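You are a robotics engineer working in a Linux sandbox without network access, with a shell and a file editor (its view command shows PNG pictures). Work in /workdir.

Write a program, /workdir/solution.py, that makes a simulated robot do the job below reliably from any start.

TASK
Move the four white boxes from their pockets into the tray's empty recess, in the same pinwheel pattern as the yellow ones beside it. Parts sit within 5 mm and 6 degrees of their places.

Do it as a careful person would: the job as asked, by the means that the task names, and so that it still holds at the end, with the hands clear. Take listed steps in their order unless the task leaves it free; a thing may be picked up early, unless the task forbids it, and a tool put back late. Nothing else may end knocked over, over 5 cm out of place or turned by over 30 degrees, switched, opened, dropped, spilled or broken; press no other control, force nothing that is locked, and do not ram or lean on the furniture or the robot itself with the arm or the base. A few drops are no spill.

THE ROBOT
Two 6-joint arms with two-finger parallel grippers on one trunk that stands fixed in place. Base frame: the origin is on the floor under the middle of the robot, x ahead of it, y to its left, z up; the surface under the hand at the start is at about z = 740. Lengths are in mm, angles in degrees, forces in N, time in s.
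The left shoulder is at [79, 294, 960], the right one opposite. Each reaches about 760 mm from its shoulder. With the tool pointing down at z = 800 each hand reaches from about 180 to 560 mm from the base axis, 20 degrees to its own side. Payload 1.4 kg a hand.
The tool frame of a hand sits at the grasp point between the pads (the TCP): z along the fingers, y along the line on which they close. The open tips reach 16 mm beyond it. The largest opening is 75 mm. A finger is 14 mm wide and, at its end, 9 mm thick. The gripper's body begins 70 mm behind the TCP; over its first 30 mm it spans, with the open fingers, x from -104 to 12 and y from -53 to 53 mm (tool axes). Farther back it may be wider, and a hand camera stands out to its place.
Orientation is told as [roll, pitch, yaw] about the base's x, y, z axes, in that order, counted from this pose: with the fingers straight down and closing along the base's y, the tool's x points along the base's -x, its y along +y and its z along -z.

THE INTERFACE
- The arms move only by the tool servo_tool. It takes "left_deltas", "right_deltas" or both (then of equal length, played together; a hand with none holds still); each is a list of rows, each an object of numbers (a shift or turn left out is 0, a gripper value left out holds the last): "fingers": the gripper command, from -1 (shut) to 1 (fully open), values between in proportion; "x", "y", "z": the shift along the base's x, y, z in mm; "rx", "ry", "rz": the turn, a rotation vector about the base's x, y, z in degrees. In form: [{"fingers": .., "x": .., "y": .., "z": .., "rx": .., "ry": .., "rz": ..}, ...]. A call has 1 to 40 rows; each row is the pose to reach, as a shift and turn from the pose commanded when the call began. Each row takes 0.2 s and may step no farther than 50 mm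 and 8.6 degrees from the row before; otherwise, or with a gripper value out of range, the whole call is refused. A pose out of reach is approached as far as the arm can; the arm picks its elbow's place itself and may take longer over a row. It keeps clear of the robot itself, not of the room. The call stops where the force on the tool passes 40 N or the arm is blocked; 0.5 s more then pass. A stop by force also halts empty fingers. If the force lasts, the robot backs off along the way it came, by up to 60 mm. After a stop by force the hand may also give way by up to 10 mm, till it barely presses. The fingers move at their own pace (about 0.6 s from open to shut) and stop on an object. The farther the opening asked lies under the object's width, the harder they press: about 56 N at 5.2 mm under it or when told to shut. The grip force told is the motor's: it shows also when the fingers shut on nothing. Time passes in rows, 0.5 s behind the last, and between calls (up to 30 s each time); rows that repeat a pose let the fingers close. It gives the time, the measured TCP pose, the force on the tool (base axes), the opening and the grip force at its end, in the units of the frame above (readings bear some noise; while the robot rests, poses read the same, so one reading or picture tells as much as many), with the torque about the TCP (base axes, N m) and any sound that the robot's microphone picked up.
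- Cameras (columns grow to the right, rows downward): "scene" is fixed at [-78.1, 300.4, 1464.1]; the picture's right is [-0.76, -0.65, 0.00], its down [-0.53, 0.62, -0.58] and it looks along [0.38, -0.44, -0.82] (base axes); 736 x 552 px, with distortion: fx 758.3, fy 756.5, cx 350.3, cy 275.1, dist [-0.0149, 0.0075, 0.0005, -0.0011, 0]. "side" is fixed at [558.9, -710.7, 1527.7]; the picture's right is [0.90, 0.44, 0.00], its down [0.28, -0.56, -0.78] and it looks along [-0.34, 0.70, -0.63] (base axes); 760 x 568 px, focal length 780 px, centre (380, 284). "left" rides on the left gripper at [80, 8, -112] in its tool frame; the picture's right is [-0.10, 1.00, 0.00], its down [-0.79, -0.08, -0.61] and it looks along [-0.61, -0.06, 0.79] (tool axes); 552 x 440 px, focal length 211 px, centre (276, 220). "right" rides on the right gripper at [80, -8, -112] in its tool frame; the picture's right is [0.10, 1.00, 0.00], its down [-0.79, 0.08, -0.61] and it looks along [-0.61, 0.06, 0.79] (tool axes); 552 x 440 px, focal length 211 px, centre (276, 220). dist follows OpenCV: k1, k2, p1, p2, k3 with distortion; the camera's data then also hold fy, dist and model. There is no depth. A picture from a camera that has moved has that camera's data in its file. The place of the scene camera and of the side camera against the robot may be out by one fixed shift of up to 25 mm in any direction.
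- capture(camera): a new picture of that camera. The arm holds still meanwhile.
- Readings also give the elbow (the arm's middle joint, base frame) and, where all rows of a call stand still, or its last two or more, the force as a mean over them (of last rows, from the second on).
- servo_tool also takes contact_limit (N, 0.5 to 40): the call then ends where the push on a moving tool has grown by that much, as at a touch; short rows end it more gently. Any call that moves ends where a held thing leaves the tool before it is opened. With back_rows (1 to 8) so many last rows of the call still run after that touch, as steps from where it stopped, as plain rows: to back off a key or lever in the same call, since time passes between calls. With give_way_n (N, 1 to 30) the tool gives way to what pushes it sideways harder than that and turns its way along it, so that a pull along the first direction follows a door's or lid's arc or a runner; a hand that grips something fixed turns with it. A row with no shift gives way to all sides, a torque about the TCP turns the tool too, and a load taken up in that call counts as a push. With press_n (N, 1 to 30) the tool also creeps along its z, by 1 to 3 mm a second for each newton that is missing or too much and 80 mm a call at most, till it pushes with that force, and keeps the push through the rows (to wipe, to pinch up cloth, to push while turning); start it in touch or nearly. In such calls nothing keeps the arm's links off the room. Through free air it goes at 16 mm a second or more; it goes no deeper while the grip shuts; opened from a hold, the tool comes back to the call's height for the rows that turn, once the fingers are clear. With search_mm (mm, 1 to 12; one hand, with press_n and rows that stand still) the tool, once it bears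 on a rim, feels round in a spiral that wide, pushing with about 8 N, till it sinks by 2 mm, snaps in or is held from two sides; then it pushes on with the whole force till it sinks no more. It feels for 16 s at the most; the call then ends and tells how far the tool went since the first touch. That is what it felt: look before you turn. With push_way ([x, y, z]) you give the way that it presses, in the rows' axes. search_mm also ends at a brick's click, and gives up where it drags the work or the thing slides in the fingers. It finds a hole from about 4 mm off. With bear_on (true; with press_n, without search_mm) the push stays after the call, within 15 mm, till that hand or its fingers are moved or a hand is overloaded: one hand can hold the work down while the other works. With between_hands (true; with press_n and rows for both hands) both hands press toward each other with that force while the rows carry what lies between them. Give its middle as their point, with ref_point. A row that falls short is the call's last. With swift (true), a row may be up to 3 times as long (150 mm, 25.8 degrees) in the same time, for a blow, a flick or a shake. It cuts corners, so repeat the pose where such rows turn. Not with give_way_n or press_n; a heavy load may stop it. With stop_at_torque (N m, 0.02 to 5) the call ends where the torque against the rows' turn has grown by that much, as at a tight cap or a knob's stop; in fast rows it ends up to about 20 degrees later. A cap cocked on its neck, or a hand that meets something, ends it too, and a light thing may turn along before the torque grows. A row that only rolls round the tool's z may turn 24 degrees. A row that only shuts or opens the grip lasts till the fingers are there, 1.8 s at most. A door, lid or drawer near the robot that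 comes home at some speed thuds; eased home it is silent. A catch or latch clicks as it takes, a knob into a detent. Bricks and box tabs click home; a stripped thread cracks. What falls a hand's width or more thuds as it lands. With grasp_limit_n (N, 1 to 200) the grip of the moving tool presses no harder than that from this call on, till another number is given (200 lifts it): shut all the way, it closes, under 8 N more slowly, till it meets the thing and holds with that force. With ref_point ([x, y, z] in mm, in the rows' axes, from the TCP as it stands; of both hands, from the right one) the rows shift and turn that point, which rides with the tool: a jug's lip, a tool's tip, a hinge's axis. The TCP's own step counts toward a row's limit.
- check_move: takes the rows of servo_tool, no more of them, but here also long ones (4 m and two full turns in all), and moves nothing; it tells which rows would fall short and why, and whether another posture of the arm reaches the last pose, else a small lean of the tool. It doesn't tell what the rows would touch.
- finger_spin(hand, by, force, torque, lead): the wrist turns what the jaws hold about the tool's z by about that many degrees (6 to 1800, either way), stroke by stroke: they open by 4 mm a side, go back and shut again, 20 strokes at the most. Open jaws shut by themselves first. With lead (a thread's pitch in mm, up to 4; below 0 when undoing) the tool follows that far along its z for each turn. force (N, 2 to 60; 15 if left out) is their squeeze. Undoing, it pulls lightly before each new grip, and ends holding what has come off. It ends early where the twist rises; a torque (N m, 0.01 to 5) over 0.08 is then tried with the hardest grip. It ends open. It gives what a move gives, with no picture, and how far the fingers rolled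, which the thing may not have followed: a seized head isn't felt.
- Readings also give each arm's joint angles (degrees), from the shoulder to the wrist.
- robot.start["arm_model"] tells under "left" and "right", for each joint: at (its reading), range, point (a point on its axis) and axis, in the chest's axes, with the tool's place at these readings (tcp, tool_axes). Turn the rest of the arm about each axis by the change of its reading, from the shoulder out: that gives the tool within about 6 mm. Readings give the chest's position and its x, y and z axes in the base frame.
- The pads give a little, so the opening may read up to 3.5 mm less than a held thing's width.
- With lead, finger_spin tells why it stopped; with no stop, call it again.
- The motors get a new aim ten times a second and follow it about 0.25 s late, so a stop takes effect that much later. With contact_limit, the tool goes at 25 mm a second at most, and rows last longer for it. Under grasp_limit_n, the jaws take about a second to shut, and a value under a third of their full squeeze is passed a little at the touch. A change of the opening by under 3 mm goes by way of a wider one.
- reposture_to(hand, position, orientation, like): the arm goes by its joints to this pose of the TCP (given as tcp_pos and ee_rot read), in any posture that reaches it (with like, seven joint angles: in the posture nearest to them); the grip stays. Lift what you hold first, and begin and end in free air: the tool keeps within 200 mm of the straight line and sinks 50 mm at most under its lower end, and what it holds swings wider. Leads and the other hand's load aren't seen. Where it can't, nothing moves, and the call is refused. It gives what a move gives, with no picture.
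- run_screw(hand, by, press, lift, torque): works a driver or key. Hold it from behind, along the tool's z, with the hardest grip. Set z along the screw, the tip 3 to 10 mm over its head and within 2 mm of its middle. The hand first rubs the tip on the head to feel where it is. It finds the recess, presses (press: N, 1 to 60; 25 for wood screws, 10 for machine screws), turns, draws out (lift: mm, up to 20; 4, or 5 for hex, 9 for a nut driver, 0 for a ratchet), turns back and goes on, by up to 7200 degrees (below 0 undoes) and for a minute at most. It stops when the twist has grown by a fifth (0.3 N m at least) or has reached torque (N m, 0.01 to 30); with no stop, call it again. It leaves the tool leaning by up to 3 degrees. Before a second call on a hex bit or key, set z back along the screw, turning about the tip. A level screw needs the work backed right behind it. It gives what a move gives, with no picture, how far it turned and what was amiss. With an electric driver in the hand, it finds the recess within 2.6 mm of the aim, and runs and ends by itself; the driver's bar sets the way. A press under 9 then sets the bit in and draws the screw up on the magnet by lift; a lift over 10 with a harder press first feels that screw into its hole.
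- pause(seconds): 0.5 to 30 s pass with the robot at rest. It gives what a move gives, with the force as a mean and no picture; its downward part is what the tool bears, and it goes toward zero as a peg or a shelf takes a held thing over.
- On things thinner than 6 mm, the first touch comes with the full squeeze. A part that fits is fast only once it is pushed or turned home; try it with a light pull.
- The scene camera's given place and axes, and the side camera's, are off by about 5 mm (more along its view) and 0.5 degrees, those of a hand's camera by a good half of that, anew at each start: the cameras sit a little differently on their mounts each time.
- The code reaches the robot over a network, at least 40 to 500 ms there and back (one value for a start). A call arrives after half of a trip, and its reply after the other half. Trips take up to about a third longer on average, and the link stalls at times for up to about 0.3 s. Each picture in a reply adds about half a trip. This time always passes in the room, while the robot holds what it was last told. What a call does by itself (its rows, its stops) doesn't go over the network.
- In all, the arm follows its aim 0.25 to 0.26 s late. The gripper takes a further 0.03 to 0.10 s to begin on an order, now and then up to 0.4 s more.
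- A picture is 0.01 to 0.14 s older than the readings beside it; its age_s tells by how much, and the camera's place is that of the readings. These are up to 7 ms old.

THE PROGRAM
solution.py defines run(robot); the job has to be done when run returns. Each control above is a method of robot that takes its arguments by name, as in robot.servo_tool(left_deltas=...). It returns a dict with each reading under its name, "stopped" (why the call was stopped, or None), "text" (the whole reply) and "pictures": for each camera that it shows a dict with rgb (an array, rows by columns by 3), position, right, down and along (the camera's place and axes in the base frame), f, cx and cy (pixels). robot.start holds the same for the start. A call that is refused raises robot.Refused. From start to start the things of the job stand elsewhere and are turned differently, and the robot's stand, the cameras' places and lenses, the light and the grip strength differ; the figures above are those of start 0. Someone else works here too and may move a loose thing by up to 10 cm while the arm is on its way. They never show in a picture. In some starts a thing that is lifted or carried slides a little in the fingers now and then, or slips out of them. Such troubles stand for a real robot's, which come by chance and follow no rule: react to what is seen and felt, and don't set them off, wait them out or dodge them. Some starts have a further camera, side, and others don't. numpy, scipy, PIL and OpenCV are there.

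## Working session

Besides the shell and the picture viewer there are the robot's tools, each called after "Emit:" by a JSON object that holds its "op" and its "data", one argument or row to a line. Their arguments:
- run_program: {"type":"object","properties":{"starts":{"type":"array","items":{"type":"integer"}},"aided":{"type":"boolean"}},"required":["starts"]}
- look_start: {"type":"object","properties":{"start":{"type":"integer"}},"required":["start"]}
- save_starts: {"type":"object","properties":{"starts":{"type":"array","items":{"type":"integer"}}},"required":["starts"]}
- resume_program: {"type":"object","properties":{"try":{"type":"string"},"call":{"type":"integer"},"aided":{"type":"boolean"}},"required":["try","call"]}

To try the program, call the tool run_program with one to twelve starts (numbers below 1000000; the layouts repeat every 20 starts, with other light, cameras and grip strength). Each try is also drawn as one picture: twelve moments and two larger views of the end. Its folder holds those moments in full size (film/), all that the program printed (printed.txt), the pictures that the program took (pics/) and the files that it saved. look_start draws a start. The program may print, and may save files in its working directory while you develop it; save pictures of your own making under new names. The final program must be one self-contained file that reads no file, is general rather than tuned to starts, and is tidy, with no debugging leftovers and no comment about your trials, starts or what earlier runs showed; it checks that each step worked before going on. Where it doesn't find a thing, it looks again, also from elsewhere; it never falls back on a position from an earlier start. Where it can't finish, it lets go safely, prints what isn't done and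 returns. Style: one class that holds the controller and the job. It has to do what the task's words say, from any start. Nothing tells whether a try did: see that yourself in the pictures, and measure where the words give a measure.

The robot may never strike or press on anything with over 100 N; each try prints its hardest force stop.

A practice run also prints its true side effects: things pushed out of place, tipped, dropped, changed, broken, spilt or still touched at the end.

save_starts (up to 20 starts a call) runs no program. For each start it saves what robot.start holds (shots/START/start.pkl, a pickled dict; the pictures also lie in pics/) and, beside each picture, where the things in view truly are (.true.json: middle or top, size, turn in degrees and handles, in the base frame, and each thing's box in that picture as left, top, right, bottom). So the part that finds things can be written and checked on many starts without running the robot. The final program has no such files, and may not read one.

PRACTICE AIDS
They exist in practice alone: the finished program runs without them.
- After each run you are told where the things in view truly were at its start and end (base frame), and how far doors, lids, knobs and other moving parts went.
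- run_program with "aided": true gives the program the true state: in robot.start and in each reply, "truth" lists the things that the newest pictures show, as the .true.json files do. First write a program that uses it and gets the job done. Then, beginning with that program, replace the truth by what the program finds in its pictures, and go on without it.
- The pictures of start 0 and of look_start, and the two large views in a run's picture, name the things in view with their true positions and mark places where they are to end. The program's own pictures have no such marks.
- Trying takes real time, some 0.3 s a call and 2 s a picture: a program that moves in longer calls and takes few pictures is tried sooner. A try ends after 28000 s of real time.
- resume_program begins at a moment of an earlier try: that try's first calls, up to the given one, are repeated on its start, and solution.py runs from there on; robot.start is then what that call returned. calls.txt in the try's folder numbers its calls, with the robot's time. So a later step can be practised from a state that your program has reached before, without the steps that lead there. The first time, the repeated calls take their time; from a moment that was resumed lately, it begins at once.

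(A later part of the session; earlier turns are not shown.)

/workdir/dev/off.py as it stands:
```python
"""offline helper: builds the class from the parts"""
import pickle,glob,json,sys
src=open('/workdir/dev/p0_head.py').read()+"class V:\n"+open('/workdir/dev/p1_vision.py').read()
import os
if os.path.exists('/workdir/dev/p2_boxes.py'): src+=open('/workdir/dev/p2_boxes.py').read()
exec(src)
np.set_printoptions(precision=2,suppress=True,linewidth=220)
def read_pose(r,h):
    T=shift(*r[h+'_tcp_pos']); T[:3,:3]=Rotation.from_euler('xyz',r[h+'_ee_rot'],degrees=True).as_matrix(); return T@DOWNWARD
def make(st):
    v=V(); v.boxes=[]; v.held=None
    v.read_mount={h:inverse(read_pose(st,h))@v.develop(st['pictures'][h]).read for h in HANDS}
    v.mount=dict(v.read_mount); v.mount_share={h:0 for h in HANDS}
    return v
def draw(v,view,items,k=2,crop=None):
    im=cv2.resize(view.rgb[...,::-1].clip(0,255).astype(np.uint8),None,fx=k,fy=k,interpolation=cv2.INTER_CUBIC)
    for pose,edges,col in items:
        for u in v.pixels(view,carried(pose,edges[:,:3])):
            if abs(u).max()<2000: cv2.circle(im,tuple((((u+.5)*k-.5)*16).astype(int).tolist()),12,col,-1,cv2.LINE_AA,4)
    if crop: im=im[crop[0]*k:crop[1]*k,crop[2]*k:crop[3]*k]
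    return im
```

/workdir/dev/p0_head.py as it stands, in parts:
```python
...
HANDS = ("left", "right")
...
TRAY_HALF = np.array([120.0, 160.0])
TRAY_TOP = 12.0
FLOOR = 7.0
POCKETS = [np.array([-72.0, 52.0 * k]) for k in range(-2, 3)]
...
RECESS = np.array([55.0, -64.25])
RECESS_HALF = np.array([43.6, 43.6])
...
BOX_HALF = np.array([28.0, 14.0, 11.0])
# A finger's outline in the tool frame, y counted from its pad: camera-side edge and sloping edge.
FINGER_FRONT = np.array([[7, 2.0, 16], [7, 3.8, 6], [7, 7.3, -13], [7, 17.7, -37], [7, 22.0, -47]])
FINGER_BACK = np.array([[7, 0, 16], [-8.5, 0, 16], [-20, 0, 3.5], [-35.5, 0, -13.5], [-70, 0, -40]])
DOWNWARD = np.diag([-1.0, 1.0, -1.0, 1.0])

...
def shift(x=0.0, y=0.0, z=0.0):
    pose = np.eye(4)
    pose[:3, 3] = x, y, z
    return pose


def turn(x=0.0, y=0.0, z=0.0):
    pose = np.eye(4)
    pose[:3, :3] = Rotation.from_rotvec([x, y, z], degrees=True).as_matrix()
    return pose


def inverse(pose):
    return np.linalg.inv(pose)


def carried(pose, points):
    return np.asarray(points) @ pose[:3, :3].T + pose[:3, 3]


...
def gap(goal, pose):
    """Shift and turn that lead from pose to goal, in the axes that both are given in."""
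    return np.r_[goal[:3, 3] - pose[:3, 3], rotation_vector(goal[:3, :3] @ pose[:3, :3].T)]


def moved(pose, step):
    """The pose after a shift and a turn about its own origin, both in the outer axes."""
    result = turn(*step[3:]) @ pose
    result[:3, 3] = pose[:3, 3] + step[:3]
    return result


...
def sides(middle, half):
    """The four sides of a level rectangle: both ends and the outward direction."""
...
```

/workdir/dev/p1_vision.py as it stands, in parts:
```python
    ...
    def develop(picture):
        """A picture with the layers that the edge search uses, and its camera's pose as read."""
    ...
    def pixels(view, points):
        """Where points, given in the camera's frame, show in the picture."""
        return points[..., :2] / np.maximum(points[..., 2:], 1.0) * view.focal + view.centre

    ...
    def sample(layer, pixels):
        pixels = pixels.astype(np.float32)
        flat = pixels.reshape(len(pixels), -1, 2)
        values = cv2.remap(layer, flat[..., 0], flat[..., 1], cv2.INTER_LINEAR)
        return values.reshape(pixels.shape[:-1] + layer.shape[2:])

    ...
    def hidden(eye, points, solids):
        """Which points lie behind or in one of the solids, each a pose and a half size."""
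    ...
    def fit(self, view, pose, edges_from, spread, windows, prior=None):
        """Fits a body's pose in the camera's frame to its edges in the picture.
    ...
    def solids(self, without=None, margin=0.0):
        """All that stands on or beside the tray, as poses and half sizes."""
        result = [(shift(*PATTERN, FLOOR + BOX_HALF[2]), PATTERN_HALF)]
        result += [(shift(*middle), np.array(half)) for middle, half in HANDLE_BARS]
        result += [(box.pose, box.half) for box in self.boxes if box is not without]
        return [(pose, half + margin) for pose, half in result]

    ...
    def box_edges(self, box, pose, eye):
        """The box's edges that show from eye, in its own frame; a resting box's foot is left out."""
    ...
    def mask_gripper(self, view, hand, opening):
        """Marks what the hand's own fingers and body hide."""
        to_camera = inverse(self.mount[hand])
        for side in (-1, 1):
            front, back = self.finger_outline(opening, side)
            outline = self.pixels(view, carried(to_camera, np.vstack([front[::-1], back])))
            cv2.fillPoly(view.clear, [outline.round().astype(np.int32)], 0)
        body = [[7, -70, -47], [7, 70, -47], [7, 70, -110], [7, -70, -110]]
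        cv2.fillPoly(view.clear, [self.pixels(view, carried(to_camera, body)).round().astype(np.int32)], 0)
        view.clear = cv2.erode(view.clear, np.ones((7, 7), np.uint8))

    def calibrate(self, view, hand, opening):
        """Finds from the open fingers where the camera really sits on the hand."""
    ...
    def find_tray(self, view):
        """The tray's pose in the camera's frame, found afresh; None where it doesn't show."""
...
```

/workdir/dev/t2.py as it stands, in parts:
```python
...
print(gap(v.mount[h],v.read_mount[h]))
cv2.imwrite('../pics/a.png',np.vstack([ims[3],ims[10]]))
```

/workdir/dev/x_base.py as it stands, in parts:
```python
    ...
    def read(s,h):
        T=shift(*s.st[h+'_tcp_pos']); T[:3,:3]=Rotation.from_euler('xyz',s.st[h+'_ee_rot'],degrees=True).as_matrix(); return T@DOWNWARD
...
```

Emit:
{"op": "run_program", "data": {
  "starts": [0,9],
  "aided": true
}}

```text
start 0: the program ran to its end; ended at 140 s after 122 calls; force stops 0; side effects: none; picture: runs/003_start0/film.png
truly, at the start (base frame, mm): pallet box middle [305.0, 162.0, 758.0], turned -90.0 degrees; pallet box middle [305.0, 110.0, 758.0], turned -90.0 degrees; pallet box middle [305.0, 58.0, 758.0], turned -90.0 degrees; pallet box middle [297.0, -88.0, 751.0], turned -116.0 degrees; steel roller middle [305.0, -158.0, 757.0], turned -90.0 degrees; pallet box middle [418.0, 203.0, 758.0], turned 90.0 degrees; pallet box middle [403.0, 160.0, 758.0], turned -180.0 degrees; pallet box middle [461.0, 188.0, 758.0], turned 0.0 degrees; steel roller middle [305.0, -206.0, 757.0], turned -90.0 degrees; pallet box middle [446.0, 146.0, 758.0], turned -90.0 degrees; pallet tray middle [377.0, 110.0, 767.0], turned -90.0 degrees; steel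 roller middle [429.0, -158.0, 757.0], turned -90.0 degrees; brake roller middle [305.0, -254.0, 757.0], turned -90.0 degrees; steel roller middle [429.0, -206.0, 757.0], turned -90.0 degrees; steel roller middle [305.0, -302.0, 757.0], turned -90.0 degrees; brake roller middle [429.0, -254.0, 757.0], turned -90.0 degrees
truly, at the end (base frame, mm): pallet box middle [305.0, 162.0, 758.0], turned -90.0 degrees; pallet box middle [305.0, 110.0, 758.0], turned -90.0 degrees; pallet box middle [305.0, 58.0, 758.0], turned -90.0 degrees; pallet box middle [297.0, -88.0, 751.0], turned -116.0 degrees; pallet box middle [446.0, 146.0, 758.0], turned -90.0 degrees; pallet tray middle [377.0, 110.0, 767.0], turned -90.0 degrees; pallet box middle [403.0, 160.0, 758.0], turned -180.0 degrees; pallet box middle [461.0, 188.0, 758.0], turned 0.0 degrees; pallet box middle [418.0, 203.0, 758.0], turned 90.0 degrees; brake roller middle [305.0, -254.0, 757.0], turned -90.0 degrees; steel roller middle [305.0, -206.0, 757.0], turned -90.0 degrees; steel roller middle [305.0, -302.0, 757.0], turned -90.0 degrees; steel roller middle [305.0, -158.0, 757.0], turned -90.0 degrees; steel roller middle [429.0, -158.0, 757.0], turned -90.0 degrees; brake roller middle [429.0, -254.0, 757.0], turned -90.0 degrees; steel roller middle [429.0, -206.0, 757.0], turned -90.0 degrees
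6
rel left [-2.2  1.9 -1.3 -0.6  0.3  0.9] -> [ 50.3 -61.3  54.6] F [0.1, -0.8, -0.1] op 74.9 0.0 None t 111.8
   look rand 0.87 139 true [ 50.5 -61.5  54.2] [  0.3 -18.7   0.7] err [-1.3  3.5  0.8 -0.5  1.2  1.9]
rel left [ 4.3 -1.3 -0.9  2.   0.1 -2. ] -> [ 55.4 -63.4  58.6] F [-0.4, 0.1, 0.9] op 74.9 0.1 None t 114.1
rel left [-2.5 -0.1 -1.6 -1.4 -0.7  1.9] -> [ 53.5 -61.7  52.3] F [0.4, 0.1, -0.5] op 74.9 0.1 None t 115.3
   look rand 0.83 128 true [ 54.  -61.8  52.3] [  0.7 -19.1   0.8] err [-0.3  4.3  0.8 -0.6  1.3  2. ]
rel left [ 3.5 -5.6  4.  -0.9  0.8 -0.8] -> [ 56.7 -66.3  58.3] F [0.3, 0.3, -1.0] op 74.9 0.1 None t 117.3
rel left [-0.8  3.3  4.5  1.8 -1.1  0.2] -> [ 57.  -63.   59.3] F [-0.1, -0.2, -0.5] op 74.9 0.1 None t 118.6
   look rand 0.90 143 true [ 57.5 -62.4  58.9] [  1.2 -19.4   0.6] err [-0.1  5.1  0.7 -0.6  1.2  2.2]
rel left [-2.4  2.1 -7.7 -0.1  0.  -0.5] -> [ 54.4 -60.6  53.8] F [0.4, 0.9, -0.1] op 74.9 0.0 None t 120.8
rel left [ 2.3 -1.2  2.6 -1.2  0.4 -0.7] -> [ 55.1 -61.9  53.9] F [0.8, -0.4, -0.9] op 74.9 0.1 None t 122.1
   look rand 0.90 138 true [ 54.4 -63.4  53.8] [  0.3 -19.2  -0.9] err [-1.2  3.5  0.7 -0.6  1.3  1.9]
rel left [-1.9  0.9 -0.2  0.3 -0.1  1.5] -> [ 52.2 -63.2  54.6] F [0.1, 0.4, 0.4] op 74.9 0.1 None t 124.3
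rel left [ 0.2  0.1 -0.8 -0.3 -0.5 -0.2] -> [ 52.7 -63.1  54.9] F [0.8, 0.1, 0.3] op 74.9 0.0 None t 125.6
   look rand 0.88 138 true [ 53.3 -62.7  54.8] [  0.3 -19.5   0.4] err [-0.8  4.1  0.9 -0.6  1.2  2. ]
rel left [-1.6 -1.2  2.6  0.5  0.4 -2. ] -> [ 51.7 -61.9  55.9] F [2.0, -0.1, -0.5] op 74.9 0.1 None t 127.8
rel left [ 3.1  2.  -4.4  0.2 -0.2  0.7] -> [ 53.6 -62.1  55.8] F [-0.4, 1.3, -0.7] op 74.9 0.1 None t 129.1
   look rand 0.91 143 true [ 53.9 -62.3  55.6] [  0.4 -19.6  -1.3] err [-0.6  4.2  1.  -0.6  1.2  2. ]
rel left [0. 0. 0. 0. 0. 0.] -> [ 53.9 -62.1  55.9] F [0.6, -0.6, -1.0] op 74.9 0.0 None t 131.3
rel left [0. 0. 0. 0. 0. 0.] -> [ 53.9 -62.1  55.9] F [-0.2, -0.1, -0.1] op 74.9 0.1 None t 132.5
rel left [0. 0. 0. 0. 0. 0.] -> [ 53.9 -62.1  55.9] F [0.1, -0.1, -0.7] op 74.9 0.0 None t 133.8
rel left [0. 0. 0. 0. 0. 0.] -> [ 53.9 -62.1  55.9] F [0.1, 1.0, -0.1] op 74.9 0.1 None t 135.1
rel left [0. 0. 0. 0. 0. 0.] -> [ 53.9 -62.1  55.9] F [0.6, 0.6, 0.0] op 74.9 0.2 None t 136.3
rel left [0. 0. 0. 0. 0. 0.] -> [ 54.  -62.1  55.9] F [-0.7, 0.9, 1.0] op 74.9 0.0 None t 137.6
rel left [  0.   0. 100.   0.   0.   0.] -> [ 54.8 -61.3 149.8] F [-0.2, 0.5, -1.4] op 74.9 0.1 None t 139.4

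start 9: the program ran to its end; ended at 120 s after 122 calls; force stops 0; side effects: none; picture: runs/003_start9/film.png
truly, at the start (base frame, mm): pallet box middle [227.0, -9.0, 751.0], turned -6.0 degrees; pallet box middle [305.0, -90.0, 758.0], turned -90.0 degrees; pallet box middle [305.0, -142.0, 758.0], turned -90.0 degrees; pallet box middle [227.0, -191.0, 751.0], turned 147.0 degrees; pallet box middle [403.0, -40.0, 758.0], turned -180.0 degrees; pallet box middle [418.0, 3.0, 758.0], turned 90.0 degrees; steel roller middle [305.0, -358.0, 757.0], turned -90.0 degrees; pallet tray middle [377.0, -90.0, 767.0], turned -90.0 degrees; pallet box middle [446.0, -55.0, 758.0], turned -90.0 degrees; steel roller middle [305.0, -406.0, 757.0], turned -90.0 degrees; pallet box middle [461.0, -12.0, 758.0], turned 0.0 degrees; steel roller middle [429.0, -358.0, 757.0], turned -90.0 degrees; brake roller middle [305.0, -454.0, 757.0], turned -90.0 degrees; steel roller middle [429.0, -406.0, 757.0], turned -90.0 degrees; steel roller middle [305.0, -502.0, 757.0], turned -90.0 degrees; brake roller middle [429.0, -454.0, 757.0], turned -90.0 degrees
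truly, at the end (base frame, mm): pallet box middle [227.0, -9.0, 751.0], turned -6.0 degrees; pallet box middle [305.0, -90.0, 758.0], turned -90.0 degrees; pallet box middle [305.0, -142.0, 758.0], turned -90.0 degrees; pallet box middle [227.0, -191.0, 751.0], turned 147.0 degrees; pallet box middle [446.0, -55.0, 758.0], turned -90.0 degrees; pallet tray middle [377.0, -90.0, 767.0], turned -90.0 degrees; pallet box middle [403.0, -39.0, 758.0], turned 179.0 degrees; pallet box middle [461.0, -12.0, 758.0], turned 0.0 degrees; pallet box middle [418.0, 3.0, 758.0], turned 89.0 degrees; steel roller middle [429.0, -358.0, 757.0], turned -90.0 degrees; steel roller middle [305.0, -358.0, 757.0], turned -90.0 degrees; steel roller middle [429.0, -406.0, 757.0], turned -90.0 degrees; steel roller middle [305.0, -406.0, 757.0], turned -90.0 degrees; brake roller middle [429.0, -454.0, 757.0], turned -90.0 degrees; brake roller middle [305.0, -454.0, 757.0], turned -90.0 degrees; steel roller middle [305.0, -502.0, 757.0], turned -90.0 degrees
 -1.3 -0.6  0.3  0.9] -> [ 53.4 -64.7  56.5] F [0.6, 0.1, -0.3] op 75.0 0.1 None t 96.3
   look rand 0.85 134 true [ 53.5 -64.9  56.3] [ -0.1 -18.8   1. ] err [-1.8  4.8  9.2  0.2 -4.6  0.8]
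rel right [ 4.3 -1.3 -0.9  2.   0.1 -2. ] -> [ 56.  -65.1  56.9] F [-0.3, -0.1, -0.3] op 75.0 0.0 None t 98.1
rel right [-2.5 -0.1 -1.6 -1.4 -0.7  1.9] -> [ 54.7 -66.5  53.7] F [0.4, -0.5, -0.2] op 75.0 0.1 None t 99.2
   look rand 0.87 137 true [ 54.8 -66.4  53.4] [  0.5 -19.5   0.6] err [-1.8  4.7  9.4  0.2 -4.6  0.8]
rel right [ 3.5 -5.6  4.  -0.9  0.8 -0.8] -> [ 59.1 -68.7  59.7] F [-0.3, 0.6, 0.1] op 75.0 0.0 None t 101.0
rel right [-0.8  3.3  4.5  1.8 -1.1  0.2] -> [ 57.2 -68.3  61.3] F [0.0, 0.0, -0.6] op 75.0 0.0 None t 102.1
   look rand 0.86 131 true [ 56.7 -66.9  61.3] [  0.8 -19.6   0.6] err [-2.4  6.   9.7  0.1 -4.5  1.1]
rel right [-2.4  2.1 -7.7 -0.1  0.  -0.5] -> [ 56.8 -64.7  59.3] F [-0.3, -0.3, 1.1] op 75.0 0.0 None t 103.8
rel right [ 2.3 -1.2  2.6 -1.2  0.4 -0.7] -> [ 55.9 -66.6  58.9] F [-0.5, 0.2, 0.2] op 75.0 0.1 None t 105.0
   look rand 0.85 135 true [ 56.6 -67.6  57.8] [  0.  -19.3  -0.3] err [-2.1  5.1  9.1  0.3 -4.7  1. ]
rel right [-1.9  0.9 -0.2  0.3 -0.1  1.5] -> [ 55.5 -66.4  57. ] F [1.1, 0.2, 0.3] op 75.0 0.0 None t 106.8
rel right [ 0.2  0.1 -0.8 -0.3 -0.5 -0.2] -> [ 55.2 -67.   56. ] F [-1.2, 0.7, -0.2] op 75.0 0.0 None t 107.8
   look rand 0.84 134 true [ 55.5 -66.7  55.6] [ -0.  -19.9   0.5] err [-1.6  4.6  9.2  0.3 -4.7  0.9]
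rel right [-1.6 -1.2  2.6  0.5  0.4 -2. ] -> [ 55.2 -67.1  58.4] F [-0.6, -0.5, -0.7] op 75.0 0.1 None t 109.6
rel right [ 3.1  2.  -4.4  0.2 -0.2  0.7] -> [ 56.9 -66.1  57.7] F [0.5, -0.1, 1.0] op 75.0 0.1 None t 110.8
   look rand 0.86 137 true [ 56.4 -65.   57.7] [  0.2 -20.   -0.8] err [-2.   6.   9.4  0.2 -4.6  0.9]
rel right [0. 0. 0. 0. 0. 0.] -> [ 56.6 -64.8  58. ] F [-0.4, -0.1, -0.2] op 75.0 0.1 None t 112.5
rel right [0. 0. 0. 0. 0. 0.] -> [ 56.6 -64.8  58. ] F [-1.4, -0.5, 0.5] op 75.0 0.0 None t 113.6
rel right [0. 0. 0. 0. 0. 0.] -> [ 56.7 -64.7  58. ] F [-0.8, -0.1, -0.4] op 75.0 0.0 None t 114.7
rel right [0. 0. 0. 0. 0. 0.] -> [ 56.7 -64.7  58. ] F [-0.1, -0.6, 0.6] op 75.0 0.2 None t 115.7
rel right [0. 0. 0. 0. 0. 0.] -> [ 56.7 -64.7  57.9] F [-0.4, -1.1, 0.5] op 75.0 0.0 None t 116.9
rel right [0. 0. 0. 0. 0. 0.] -> [ 56.7 -64.7  57.9] F [-0.4, -0.9, -0.3] op 75.0 0.0 None t 118.0
rel right [  0.   0. 100.   0.   0.   0.] -> [ 56.7 -65.  151.5] F [0.5, 0.5, -0.4] op 75.0 0.1 None t 119.7
```

```bash
cd /workdir; for s in 0 9; do awk '/^rel/{f=$0; sub(/.*F /,"",f); sub(/ op.*/,"",f)} /look down|look  /{print $0, "F", f}' runs/003_start$s/printed.txt | cut -c9-140 | head -23; echo; done
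```

```text
 0.89 212 true [-15.6 -33.  114.7] [-0.1 -8.5  2.2] err [-0.2  4.7  3.3 -0.2  1.3  2.2] F [-0.7, 0.7, 0.4]
 0.75 121 true [-13.5 -44.   55.6] [ 0.1 -0.3  0. ] err [0.  3.6 4.2 0.1 1.4 2.1] F [-0.8, 0.7, 0.2]
 0.76 122 true [-14.2 -41.7  53.1] [ 0.2 -0.4  0. ] err [-0.3  3.   3.7  0.1  1.2  2.1] F [0.0, -0.2, 0.6]
down 0.74 111 true [-13.9 -42.2  50.3] [ 0.1 -0.3 -0.5] err [-0.   2.5  3.7  0.3  1.2  2. ] F [-1.3, 0.8, -0.9]
down 0.74 106 true [-14.2 -42.   45.6] [ 0.1 -0.4 -0.4] err [-0.1  2.6  3.5  0.3  1.1  2.1] F [-1.1, 0.5, 0.7]
down 0.76 106 true [-14.1 -42.1  40.8] [ 0.  -0.4 -0.4] err [0.1 3.1 3.7 0.3 1.1 2.1] F [-0.5, -0.1, -0.7]
down 0.77 103 true [-14.1 -41.7  35.9] [-0.1 -0.4 -0.4] err [0.2 3.1 3.6 0.2 1.2 2.1] F [-0.1, 0.1, 0.4]
down 0.83 106 true [-14.5 -41.5  30.7] [-0.  -0.3 -0.4] err [0.5 3.1 3.5 0.2 1.2 2.1] F [-0.5, -0.2, 1.0]
down 0.80 101 true [-14.4 -41.5  30.5] [-0.  -0.3 -0.4] err [0.5 3.1 3.8 0.2 1.2 2.1] F [-0.9, 0.0, 3.9]
down 0.80 101 true [-14.4 -41.5  30.5] [-0.  -0.3 -0.4] err [0.5 3.4 4.3 0.2 1.2 2.1] F [-0.2, 0.7, 5.3]
down 0.78 99 true [-14.4 -41.5  30.5] [-0.  -0.3 -0.4] err [0.3 3.1 4.6 0.2 1.2 2.1] F [0.1, -0.5, 8.8]
down 0.76 97 true [-14.4 -41.5  30.5] [-0.1 -0.3 -0.5] err [0.4 3.2 4.9 0.2 1.2 2.1] F [-1.8, 1.0, 10.6]
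 0.72 136 true [-11.2 -37.8  54.5] [  0.3 -19.8  -0.1] err [-0.3  5.3  1.8 -0.5  1.5  1.9] F [0.0, -1.0, -0.3]
 0.68 127 true [-13.9 -39.8  54.9] [  0.  -20.2  -0.1] err [-0.2  5.2  1.8 -0.4  1.5  1.9] F [0.7, -0.9, 0.0]
down 0.67 119 true [-12.9 -41.1  53.3] [ -0.3 -20.7  -0.1] err [-0.1  4.5  1.5 -0.4  1.4  1.8] F [-0.1, 0.0, 1.2]
down 0.67 116 true [-13.1 -41.3  47.8] [ -0.2 -20.8  -0. ] err [-0.1  4.3  1.6 -0.3  1.3  1.9] F [0.0, 0.6, 1.0]
down 0.63 104 true [-13.8 -40.1  44.1] [ -0.8 -20.8   0.3] err [-1.2  5.7  2.4 -0.7  1.4  2.1] F [-0.5, 0.7, 0.3]
down 0.74 105 true [-13.5 -42.4  37.4] [ -0.2 -21.2   0.3] err [-1.   3.8  1.1 -0.3  1.   2.2] F [0.2, 0.4, -0.2]
down 0.72 97 true [-13.4 -42.8  32.5] [ -0.2 -21.2   0.3] err [-0.7  3.1  1.1 -0.2  1.   2.2] F [0.0, -0.5, 0.1]
down 0.71 92 true [-13.2 -42.7  31.5] [ -0.3 -21.2   0.4] err [-0.9  3.7  1.7 -0.3  1.   2.2] F [-0.5, 0.6, 3.1]
down 0.71 92 true [-13.2 -42.8  31.4] [ -0.3 -21.3   0.4] err [-0.9  3.6  2.  -0.3  1.   2.2] F [-1.7, 1.2, 6.7]
down 0.72 94 true [-13.1 -42.9  31.4] [ -0.2 -21.3   0.3] err [-0.8  3.5  2.1 -0.3  0.9  2.2] F [-2.4, 1.9, 9.7]
down 0.72 94 true [-13.1 -42.8  31.4] [ -0.2 -21.3   0.3] err [-0.9  3.5  2.6 -0.3  0.9  2.2] F [-3.9, 2.0, 13.1]

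 0.83 225 true [-19.5 -34.1 118.7] [  1.  -14.1   0.8] err [-2.3  7.3  7.8  1.  -4.6  0.7] F [-0.1, -0.3, -0.4]
 0.72 138 true [-13.1 -39.9  49.6] [-0.2 -0.5  0.3] err [-0.9  7.1  3.8  0.9 -4.5  1.1] F [-0.4, 0.5, 0.4]
 0.75 149 true [-15.4 -40.5  51.3] [-0.2  0.3  0.2] err [-0.8  7.   3.3  0.9 -4.6  1.1] F [-0.5, -0.5, -0.2]
down 0.70 147 true [-13.8 -39.9  50.9] [ 0.1 -0.   0.2] err [-1.   7.1  3.6  1.  -4.4  1.1] F [0.7, 0.8, -0.9]
down 0.69 141 true [-12.9 -39.5  46.7] [ 0.2 -0.2  0.2] err [-0.8  6.8  3.5  0.9 -4.5  1.1] F [0.3, 0.2, 1.3]
down 0.68 131 true [-12.8 -39.6  41.3] [ 0.1 -0.   0.1] err [-0.8  6.8  3.6  0.9 -4.4  1. ] F [-0.7, 0.0, 0.0]
down 0.68 127 true [-13.1 -39.7  36.5] [0.1 0.  0.2] err [-0.7  6.8  3.8  0.9 -4.4  1.1] F [-0.1, -0.3, 0.8]
down 0.66 117 true [-12.1 -39.4  31.9] [ 0.2 -0.1  0.2] err [-0.7  6.7  3.8  0.9 -4.4  1.1] F [-0.1, -0.5, 1.8]
down 0.66 117 true [-12.1 -39.4  31.9] [ 0.2 -0.   0.2] err [-0.6  6.7  3.9  0.9 -4.4  1.1] F [-0.4, -0.9, 4.8]
down 0.66 118 true [-12.1 -39.4  31.9] [ 0.3 -0.   0.2] err [-0.7  6.8  3.9  0.9 -4.4  1.1] F [-0.9, -0.4, 6.5]
down 0.66 118 true [-12.1 -39.4  31.8] [ 0.3 -0.   0.2] err [-0.7  6.8  4.   0.9 -4.4  1.1] F [-0.3, -0.5, 9.2]
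down 0.66 118 true [-12.1 -39.4  31.8] [0.3 0.  0.2] err [-0.8  6.8  4.1  0.9 -4.4  1.1] F [-1.2, -1.4, 9.8]
 0.72 160 true [-11.7 -40.8  62.8] [ -0.1 -20.3  -0.6] err [-2.6  7.2 10.   1.  -4.3  0.6] F [-0.8, -0.9, -0.8]
 0.71 159 true [-12.9 -37.9  58.5] [  0.4 -20.9  -0.3] err [-2.6  7.1 10.4  1.1 -4.3  0.6] F [0.0, 0.5, 1.0]
down 0.68 155 true [-15.3 -38.9  53.1] [  0.2 -20.6  -0.2] err [-2.6  7.3 10.1  1.  -4.3  0.6] F [0.9, 0.7, -0.9]
down 0.65 142 true [-14.1 -37.9  48. ] [  0.3 -20.7  -0.2] err [-2.5  7.1 10.3  1.  -4.2  0.6] F [-0.1, -0.6, 0.0]
down 0.65 140 true [-15.1 -38.5  43.2] [  0.2 -20.6  -0.2] err [-2.7  7.6 10.3  1.  -4.2  0.6] F [-0.1, 0.1, 0.0]
down 0.65 131 true [-14.4 -38.   37.7] [  0.3 -20.7  -0.2] err [-2.6  7.2 10.4  1.  -4.2  0.6] F [1.1, 0.1, 0.1]
down 0.63 118 true [-14.4 -37.9  33.1] [  0.3 -20.6  -0.2] err [-2.9  7.3 10.3  1.  -4.1  0.6] F [0.3, -0.4, 0.9]
down 0.59 110 true [-14.4 -37.8  33. ] [  0.3 -20.6  -0.2] err [-3.   7.5 10.4  1.  -4.1  0.6] F [-1.5, -0.3, 4.1]
down 0.58 108 true [-14.1 -37.9  32.8] [  0.3 -20.8  -0.2] err [-2.7  7.5 10.3  1.1 -4.3  0.7] F [-1.9, -1.8, 9.9]
down 0.63 119 true [-14.5 -37.7  33.1] [  0.2 -20.8  -0.1] err [-3.3  7.8 10.7  1.  -4.2  0.7] F [-4.6, 0.6, 13.8]
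down 0.64 121 true [-14.4 -37.7  33.1] [  0.2 -20.8  -0.1] err [-3.4  7.6 10.9  1.  -4.2  0.7] F [-5.3, -2.3, 18.3]
```

```bash
cd /workdir/dev; cat > kin.py <<'E'
from off import *
class Arm:
    def __init__(s,st,h):
        m=st['arm_model'][h]; k=[i for i in range(7) if any(m['axis'][i])]; s.k=k
        ch=shift(*st['chest position']); ch[:3,:3]=np.array(st['chest axes']).T
        s.at=np.array(m['at'])[k]; s.lim=np.array(m['range'])[k]; s.ax=np.array(m['axis'])[k]@ch[:3,:3].T; s.pt=carried(ch,np.array(m['point'])[k])
        s.ax/=np.linalg.norm(s.ax,axis=1)[:,None]
        T=shift(*m['tcp']); T[:3,:3]=Rotation.from_matrix(np.array(m['tool_axes']).T).as_matrix(); s.T=ch@T
    def fk(s,q):
        T=np.eye(4); J=[]
        for a,p,d in zip(s.ax,s.pt,q-s.at):
            J.append((T[:3,:3]@a,carried(T,p))); T=T@shift(*p)@turn(*(a*d))@shift(*-p)
        T=T@s.T
        return T,np.array([np.r_[np.radians(np.cross(a,T[:3,3]-p)),a] for a,p in J]).T
    def ik(s,G,q):
        for _ in range(15):
            T,J=s.fk(q); q=q+np.clip(np.linalg.solve(J,gap(G,T)),-20,20)
        return q
E
cat > t3.py <<'E'
from kin import *
import matplotlib; matplotlib.use('Agg'); import matplotlib.pyplot as plt
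fig,ax=plt.subplots(4,6,figsize=(18,10))
for row,(run,h) in enumerate([('003_start0','left'),('003_start9','right')]):
    log=pickle.load(open(f'/workdir/runs/{run}/log.pkl','rb')); st=log[0][1]; A=Arm(st,h)
    C=read_pose(st,h); q=A.at.copy(); Qc=[];Q=[];Qj=[]
    for t,r in log:
        if t=='move' and r['hand']==h:
            C=moved(C,r['steps'][-1]); qc=A.ik(C,q); q=A.ik(read_pose(r,h),q); Qc.append(qc);Q.append(q);Qj.append(np.array(r[h+'_joint angles'])[A.k])
    Qc=np.array(Qc);Q=np.array(Q);Qj=np.array(Qj); print('model vs reading',abs(Q-Qj).max(0),np.std(Q-Qj,0),Q[-5])
    a=len(Q)-47
    for j in range(6):
        ax[row*2,j].plot(Qc[a:-1,j],'.-'); ax[row*2,j].plot(Qj[a:-1,j],'.-')
        ax[row*2+1,j].plot(np.diff(Qj[:,j])[a:-1],(Qc-Qj)[1:,j][a:-1],'.'); ax[row*2+1,j].grid()
    print(A.fk(Q[-5])[1])
plt.tight_layout(); plt.savefig('../pics/a.png',dpi=80)
E
python3 t3.py
```

```text
Traceback (most recent call last):
  File "/workdir/dev/t3.py", line 2, in <module>
    import matplotlib; matplotlib.use('Agg'); import matplotlib.pyplot as plt
    ^^^^^^^^^^^^^^^^^
ModuleNotFoundError: No module named 'matplotlib'
```

View /workdir/pics/a.png

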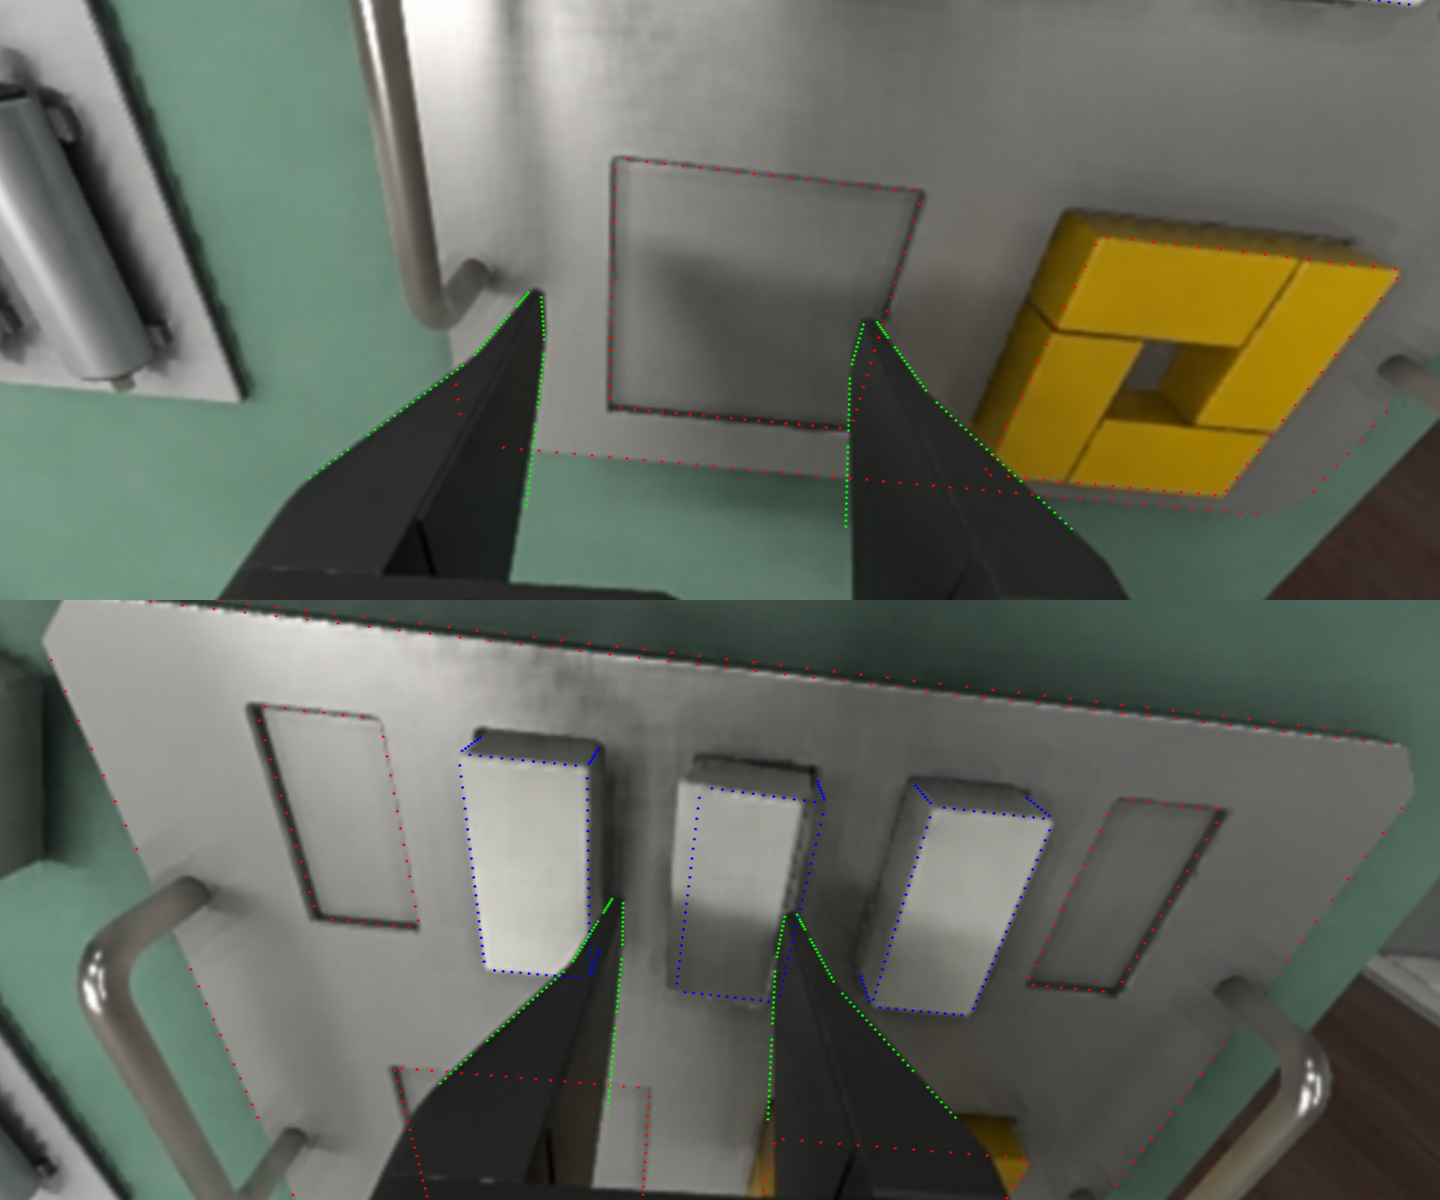

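```bash
cd /workdir/dev; cat > plot.py <<'E'
import cv2,numpy as np
def scatter(x,y,W=240,H=200,title=''):
    im=np.full((H,W,3),255,np.uint8); mx=max(abs(x).max(),1e-6)*1.1; my=max(abs(y).max(),1e-6)*1.1
    cv2.line(im,(W//2,0),(W//2,H),(200,200,200)); cv2.line(im,(0,H//2),(W,H//2),(200,200,200)); cv2.rectangle(im,(0,0),(W-1,H-1),(0,0,0))
    for a,b in zip(x,y): cv2.circle(im,(int(W/2*(1+a/mx)),int(H/2*(1-b/my))),2,(200,0,0),-1)
    cv2.putText(im,f'{title} x{mx:.1f} y{my:.2f}',(4,14),0,.45,(0,0,0)); return im
E
cat > t3.py <<'E'
from kin import *
from plot import *
rows=[]
for row,(run,h) in enumerate([('003_start0','left'),('003_start9','right')]):
    log=pickle.load(open(f'/workdir/runs/{run}/log.pkl','rb')); st=log[0][1]; A=Arm(st,h)
    C=read_pose(st,h); q=A.at.copy(); Qc=[];Q=[];Qj=[]
    for t,r in log:
        if t=='move' and r['hand']==h:
            C=moved(C,r['steps'][-1]); qc=A.ik(C,q); q=A.ik(read_pose(r,h),q); Qc.append(qc);Q.append(q);Qj.append(np.array(r[h+'_joint angles'])[A.k])
    Qc=np.array(Qc);Q=np.array(Q);Qj=np.array(Qj); print('model vs reading',abs(Q-Qj).max(0),np.std(Q-Qj,0),Q[-5])
    a=len(Q)-47
    rows.append(np.hstack([scatter(np.diff(Q[:,j])[a:-1],(Qc-Q)[1:,j][a:-1],title=f'j{j+1}') for j in range(6)]))
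    print(A.fk(Q[-5])[1])
cv2.imwrite('../pics/a.png',np.vstack(rows))
E
python3 t3.py
```

```text
model vs reading [0.1  0.13 0.19 0.17 0.11 0.11] [0.04 0.04 0.06 0.06 0.05 0.04] [ 36.27  41.51  90.86  30.57 102.16  31.06]
[[-4.48 -2.32 -5.1  -3.4   1.67 -0.04]
 [-6.48  1.7   3.74  2.5   2.39 -0.77]
 [-0.   -7.53 -4.47 -0.61  0.21 -0.02]
 [ 0.    0.59  0.59  0.59  0.77 -0.36]
 [ 0.    0.81  0.81  0.81 -0.57 -0.  ]
 [-1.    0.   -0.   -0.    0.29  0.93]]
model vs reading [0.11 0.14 0.16 0.12 0.1  0.12] [0.03 0.05 0.07 0.05 0.04 0.05] [ 20.46  35.4  102.87  27.42  95.75  21.44]
[[-2.43 -2.8  -6.32 -3.99  1.02  0.02]
 [ 6.56 -1.05 -2.36 -1.49 -2.73  0.77]
 [ 0.   -6.64 -3.97 -0.35  0.01  0.  ]
 [ 0.   -0.35 -0.35 -0.35 -0.91  0.27]
 [ 0.    0.94  0.94  0.94 -0.34 -0.01]
 [ 1.    0.    0.    0.   -0.25 -0.96]]
```

View /workdir/pics/a.png

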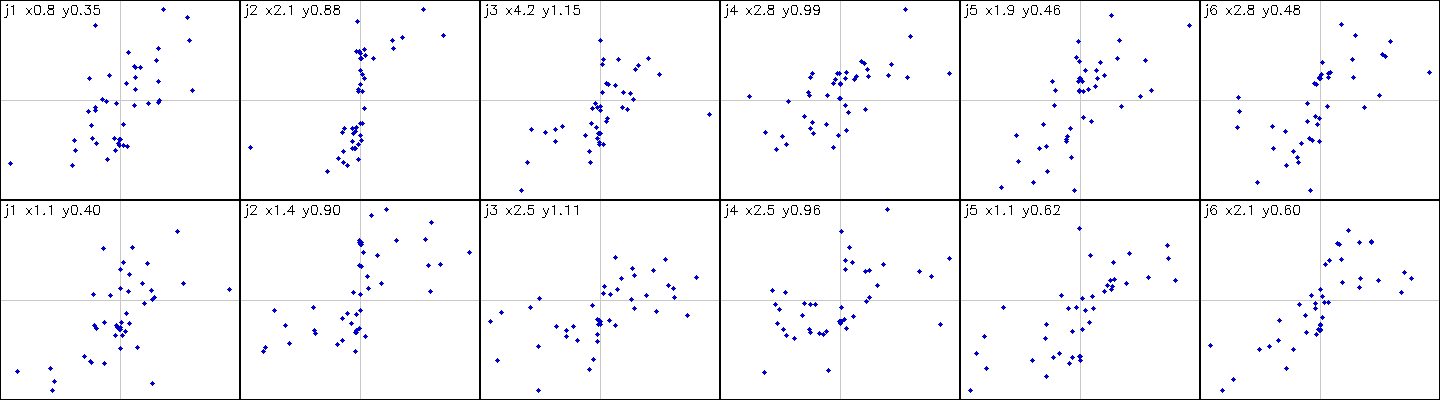

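```bash
cd /workdir/dev; python3 - <<'E'
s=open('p0_head.py').read()
a=s.index('FINGER_FRONT'); b=s.index('DOWNWARD')
s=s[:a]+'''FINGER_FRONT = np.array([[7, 2.0, 12.5], [7, 3.8, 2.5], [7, 7.3, -16.5], [7, 17.7, -40.5], [7, 22.0, -50.5]])
FINGER_BACK = np.array([[7, 0, 12.5], [-8.5, 0, 12.5], [-20, 0, 0], [-35.5, 0, -17], [-70, 0, -43.5]])
'''+s[b:]
open('p0_head.py','w').write(s)
s=open('p1_vision.py').read()
s=s.replace("[[7, -70, -47], [7, 70, -47],","[[7, -70, -50], [7, 70, -50],")
open('p1_vision.py','w').write(s)
E
cat > p2_boxes.py <<'E'
    # ---- Finding the white boxes

    @staticmethod
    def ground(place):
        """The height of the surface on which a box with its middle at this place rests."""
        place = np.asarray(place)[..., :2]
        sunk = np.all(np.abs(place - RECESS) < RECESS_HALF - 11, axis=-1)
        for pocket in POCKETS:
            sunk = sunk | np.all(np.abs(place - pocket) < 4, axis=-1)
        return np.where(sunk, FLOOR, np.where(np.all(np.abs(place) < TRAY_HALF, axis=-1), TRAY_TOP, 0.0))

    def plan_view(self, view, layer, frame, size, scale):
        """The layer as it would lie on a level plane, with the frame's origin in the middle."""
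        to_camera = view.tray @ frame @ shift(-size * scale / 2, -size * scale / 2)
        lens = np.array([[view.focal, 0, view.centre[0]], [0, view.focal, view.centre[1]], [0, 0, 1]])
        mapping = lens @ (to_camera[:3, [0, 1, 3]] * [scale, scale, 1])
        plan = cv2.warpPerspective(layer, mapping, (size, size), flags=cv2.INTER_LINEAR | cv2.WARP_INVERSE_MAP)
        depth = mapping[2, 0] * np.arange(size) + mapping[2, 1] * np.arange(size)[:, None] + mapping[2, 2]
        plan[depth < 30] = 0
        return plan

    def lid_candidates(self, view, half, count):
        """Poses at which the picture shows an even, pale rectangle like the top of such a box."""
        scale, size = 2.0, 360
        long, short = (half[:2] / scale).round().astype(int)
        pale = (view.tint[..., 0] < 0.1) & (np.abs(view.tint[..., 1]) < 0.035) & (view.rgb.mean(2) > 70)
        layers = cv2.merge([view.tint[..., 2], np.float32(pale), np.float32(view.clear)])
        found = []
        for ground, angle in product((0.0, FLOOR, TRAY_TOP), range(0, 180, 6)):
            frame = shift(-40, -20, ground + 2 * half[2]) @ turn(z=angle)
            light, pale, clear = cv2.split(self.plan_view(view, layers, frame, size, scale))
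            inner = (2 * long - 3, 2 * short - 3)
            rough = np.sqrt(np.abs(cv2.blur(light * light, inner) - cv2.blur(light, inner) ** 2))
            sidelong, endlong = cv2.blur(light, (long - 1, 1)), cv2.blur(light, (1, 2 * short - 3))
            steps = [np.roll(endlong, sign * (long - 1), 1) - np.roll(endlong, sign * (long + 1), 1)
                     for sign in (-1, 1)]
            steps += [np.roll(np.roll(sidelong, sign * (short - 1), 0) - np.roll(sidelong, sign * (short + 1), 0),
                              end * (long // 2), 1) for sign in (-1, 1) for end in (-1, 1)]
            score = np.mean([np.sqrt(np.clip(np.maximum(step, -0.6 * step), 0, 0.4)) for step in steps], axis=0)
            score = (score - rough) * (cv2.blur(pale * clear, inner) > 0.85)
            rows, columns = np.nonzero((score > 0.2) & (score == cv2.dilate(score, np.ones((7, 7)))))
            places = carried(frame, np.c_[(np.c_[columns, rows] - size / 2) * scale, np.zeros(len(rows))])
            found += [(score[row, column], shift(*place[:2], ground + half[2]) @ turn(z=angle))
                      for row, column, place in zip(rows, columns, places) if self.ground(place) == ground]
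        best = []
        for _, pose in sorted(found, key=lambda item: -item[0]):
            if all(np.linalg.norm(pose[:2, 3] - other[:2, 3]) > 10 for other in best):
                best.append(pose)
        return best[:count]

    def fit_box(self, view, box, spread, windows, guess=None):
        """Fits a box's pose in the tray frame; also gives how well the picture bears it out."""
        guess = box.pose if guess is None else guess
        pose, share, count = self.fit(view, view.tray @ guess, lambda eye: self.box_edges(box, guess, eye),
                                      spread, windows)
        return inverse(view.tray) @ pose, share, count

    def lid_looks(self, view, box, pose):
        """The top's brightness, unevenness and warmth of colour, and its contrast along each side."""
        def shown(points):
            points = carried(pose, np.c_[points, np.full(len(points), box.half[2])])
            spot = self.pixels(view, carried(view.tray, points))[None]
            seen = self.sample(view.clear, spot)[0] > 0
            seen &= ~self.hidden(inverse(view.tray)[:3, 3], points, self.solids(without=box))
            return self.sample(view.rgb, spot)[0], seen

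        grid = np.array(list(product(np.linspace(-1, 1, 13), np.linspace(-1, 1, 7)))) * (box.half[:2] - 3)
        colour, seen = shown(grid)
        if seen.mean() < 0.4:
            return None
        light = np.log(colour[seen].mean(1) + 5)
        red, green, blue = np.median(colour[seen], axis=0)
        contrast = []
        for start, end, outward in sides(np.zeros(2), box.half):
            line = np.linspace(start, end, 14)[1:-1]
            (inside, seen_in), (outside, seen_out) = shown(line - 2.5 * outward), shown(line + 2.5 * outward)
            both = seen_in & seen_out
            if both.sum() > 3:
                contrast.append(np.median(np.log((inside[both] + 5) / (outside[both] + 5)).mean(1)))
        return SimpleNamespace(light=green, rough=light.std(), warmth=(green - blue) / green,
                               green=(green - red) / green, contrast=np.array(contrast), seen=seen.mean())

E
cat > t4.py <<'E'
from off import *
import time
from multiprocessing import Pool
def job(s):
    st=pickle.load(open(f'/workdir/shots/{s}/start.pkl','rb')); v=make(st)
    th=[t for f in glob.glob(f'/workdir/shots/{s}/pics/*.true.json') for t in json.load(open(f))['things']]
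    tr=np.array([t for t in th if t['name']=='pallet tray'][0]['centre']); tr[2]=740
    W=np.unique([np.array(t['centre'])-tr for t in th if t['name']=='pallet box' and not(t['centre'][0]>tr[0] and t['centre'][1]>tr[1])],axis=0)
    out=[]
    for h in HANDS:
        view=v.develop(st['pictures'][h]); v.calibrate(view,h,st[h+'_opening']); v.mask_gripper(view,h,st[h+'_opening'])
        p=v.find_tray(view)
        if p is None: continue
        view.tray=p; t=time.time(); hit=set()
        ym=view.tint[...,0]>.25; yl=np.percentile(view.rgb[ym][:,0],70)
        for rank,c in enumerate(v.lid_candidates(view,BOX_HALF,12)):
            b=SimpleNamespace(pose=c,half=BOX_HALF)
            q,sh,n=v.fit_box(view,b,[4,4,1,1,1,5],(3,2,1.5)); L=v.lid_looks(view,b,q)
            if L is None: continue
            d=np.linalg.norm(W[:,:2]-q[:2,3],axis=1); ok=d.min()<5
            if ok: hit.add(d.argmin())
            out.append((ok,s,h,rank,q[:3,3].round(0),round(d.min(),1),sh,n,L.light/yl,L.rough,L.warmth,L.green,L.contrast))
        if len(hit)<4: print('missed',s,h,[W[i].tolist() for i in range(len(W)) if i not in hit],round(time.time()-t,1))
    return out
if __name__=='__main__':
    R=sum(Pool(2).map(job,range(20)),[]); pickle.dump(R,open('t4.pkl','wb'))
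    for ok in (True,False):
        A=np.array([[r[3],r[5],r[6],r[7],r[8],r[9],r[10],r[11],abs(r[12]).mean(),r[12].mean(),np.sort(abs(r[12]))[1]] for r in R if r[0]==ok])
        print(ok,len(A),'rank d share n light rough warm green |c| c c2'); print(np.percentile(A,[0,2,10,50,90,98,100],axis=0).round(3).astype(str))
E
time python3 t4.py
```

```text
True 136 rank d share n light rough warm green |c| c c2
[['0.0' '0.1' '0.71' '48.0' '0.807' '0.005' '0.0' '-0.044' '0.314' '0.182' '0.131']
 ['0.0' '0.17' '0.779' '61.7' '0.855' '0.008' '0.006' '-0.042' '0.414' '0.402' '0.27']
 ['0.0' '0.4' '0.828' '69.0' '0.929' '0.014' '0.011' '-0.028' '0.549' '0.548' '0.445']
 ['1.0' '1.0' '0.908' '78.0' '1.093' '0.023' '0.056' '0.007' '0.686' '0.686' '0.59']
 ['3.0' '2.95' '0.972' '84.0' '1.351' '0.046' '0.087' '0.037' '0.888' '0.888' '0.813']
 ['3.0' '4.36' '1.0' '90.0' '1.516' '0.072' '0.104' '0.052' '1.058' '1.058' '0.91']
 ['7.0' '4.9' '1.0' '93.0' '1.671' '0.081' '0.118' '0.054' '1.116' '1.116' '1.024']]
False 308 rank d share n light rough warm green |c| c c2
[['1.0' '5.2' '0.0' '0.0' '0.353' '0.007' '-0.089' '-0.071' '0.001' '-0.259' '0.0']
 ['3.0' '28.754' '0.0' '0.0' '0.416' '0.011' '-0.04' '-0.042' '0.003' '-0.12' '0.001']
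 ['4.0' '108.82' '0.0' '0.0' '0.505' '0.02' '-0.019' '-0.03' '0.006' '-0.002' '0.003']
 ['7.0' '215.35' '0.36' '26.5' '0.858' '0.074' '0.035' '0.011' '0.107' '0.084' '0.012']
 ['11.0' '350.16' '0.581' '51.0' '1.064' '0.154' '0.082' '0.048' '0.264' '0.248' '0.099']
 ['11.0' '397.716' '0.711' '62.58' '1.221' '0.194' '0.096' '0.07' '0.4' '0.398' '0.373']
 ['11.0' '420.2' '0.946' '88.0' '1.263' '0.249' '0.114' '0.085' '0.663' '0.663' '0.685']]
real	2m10.974s
user	3m23.658s
sys	0m4.292s
```

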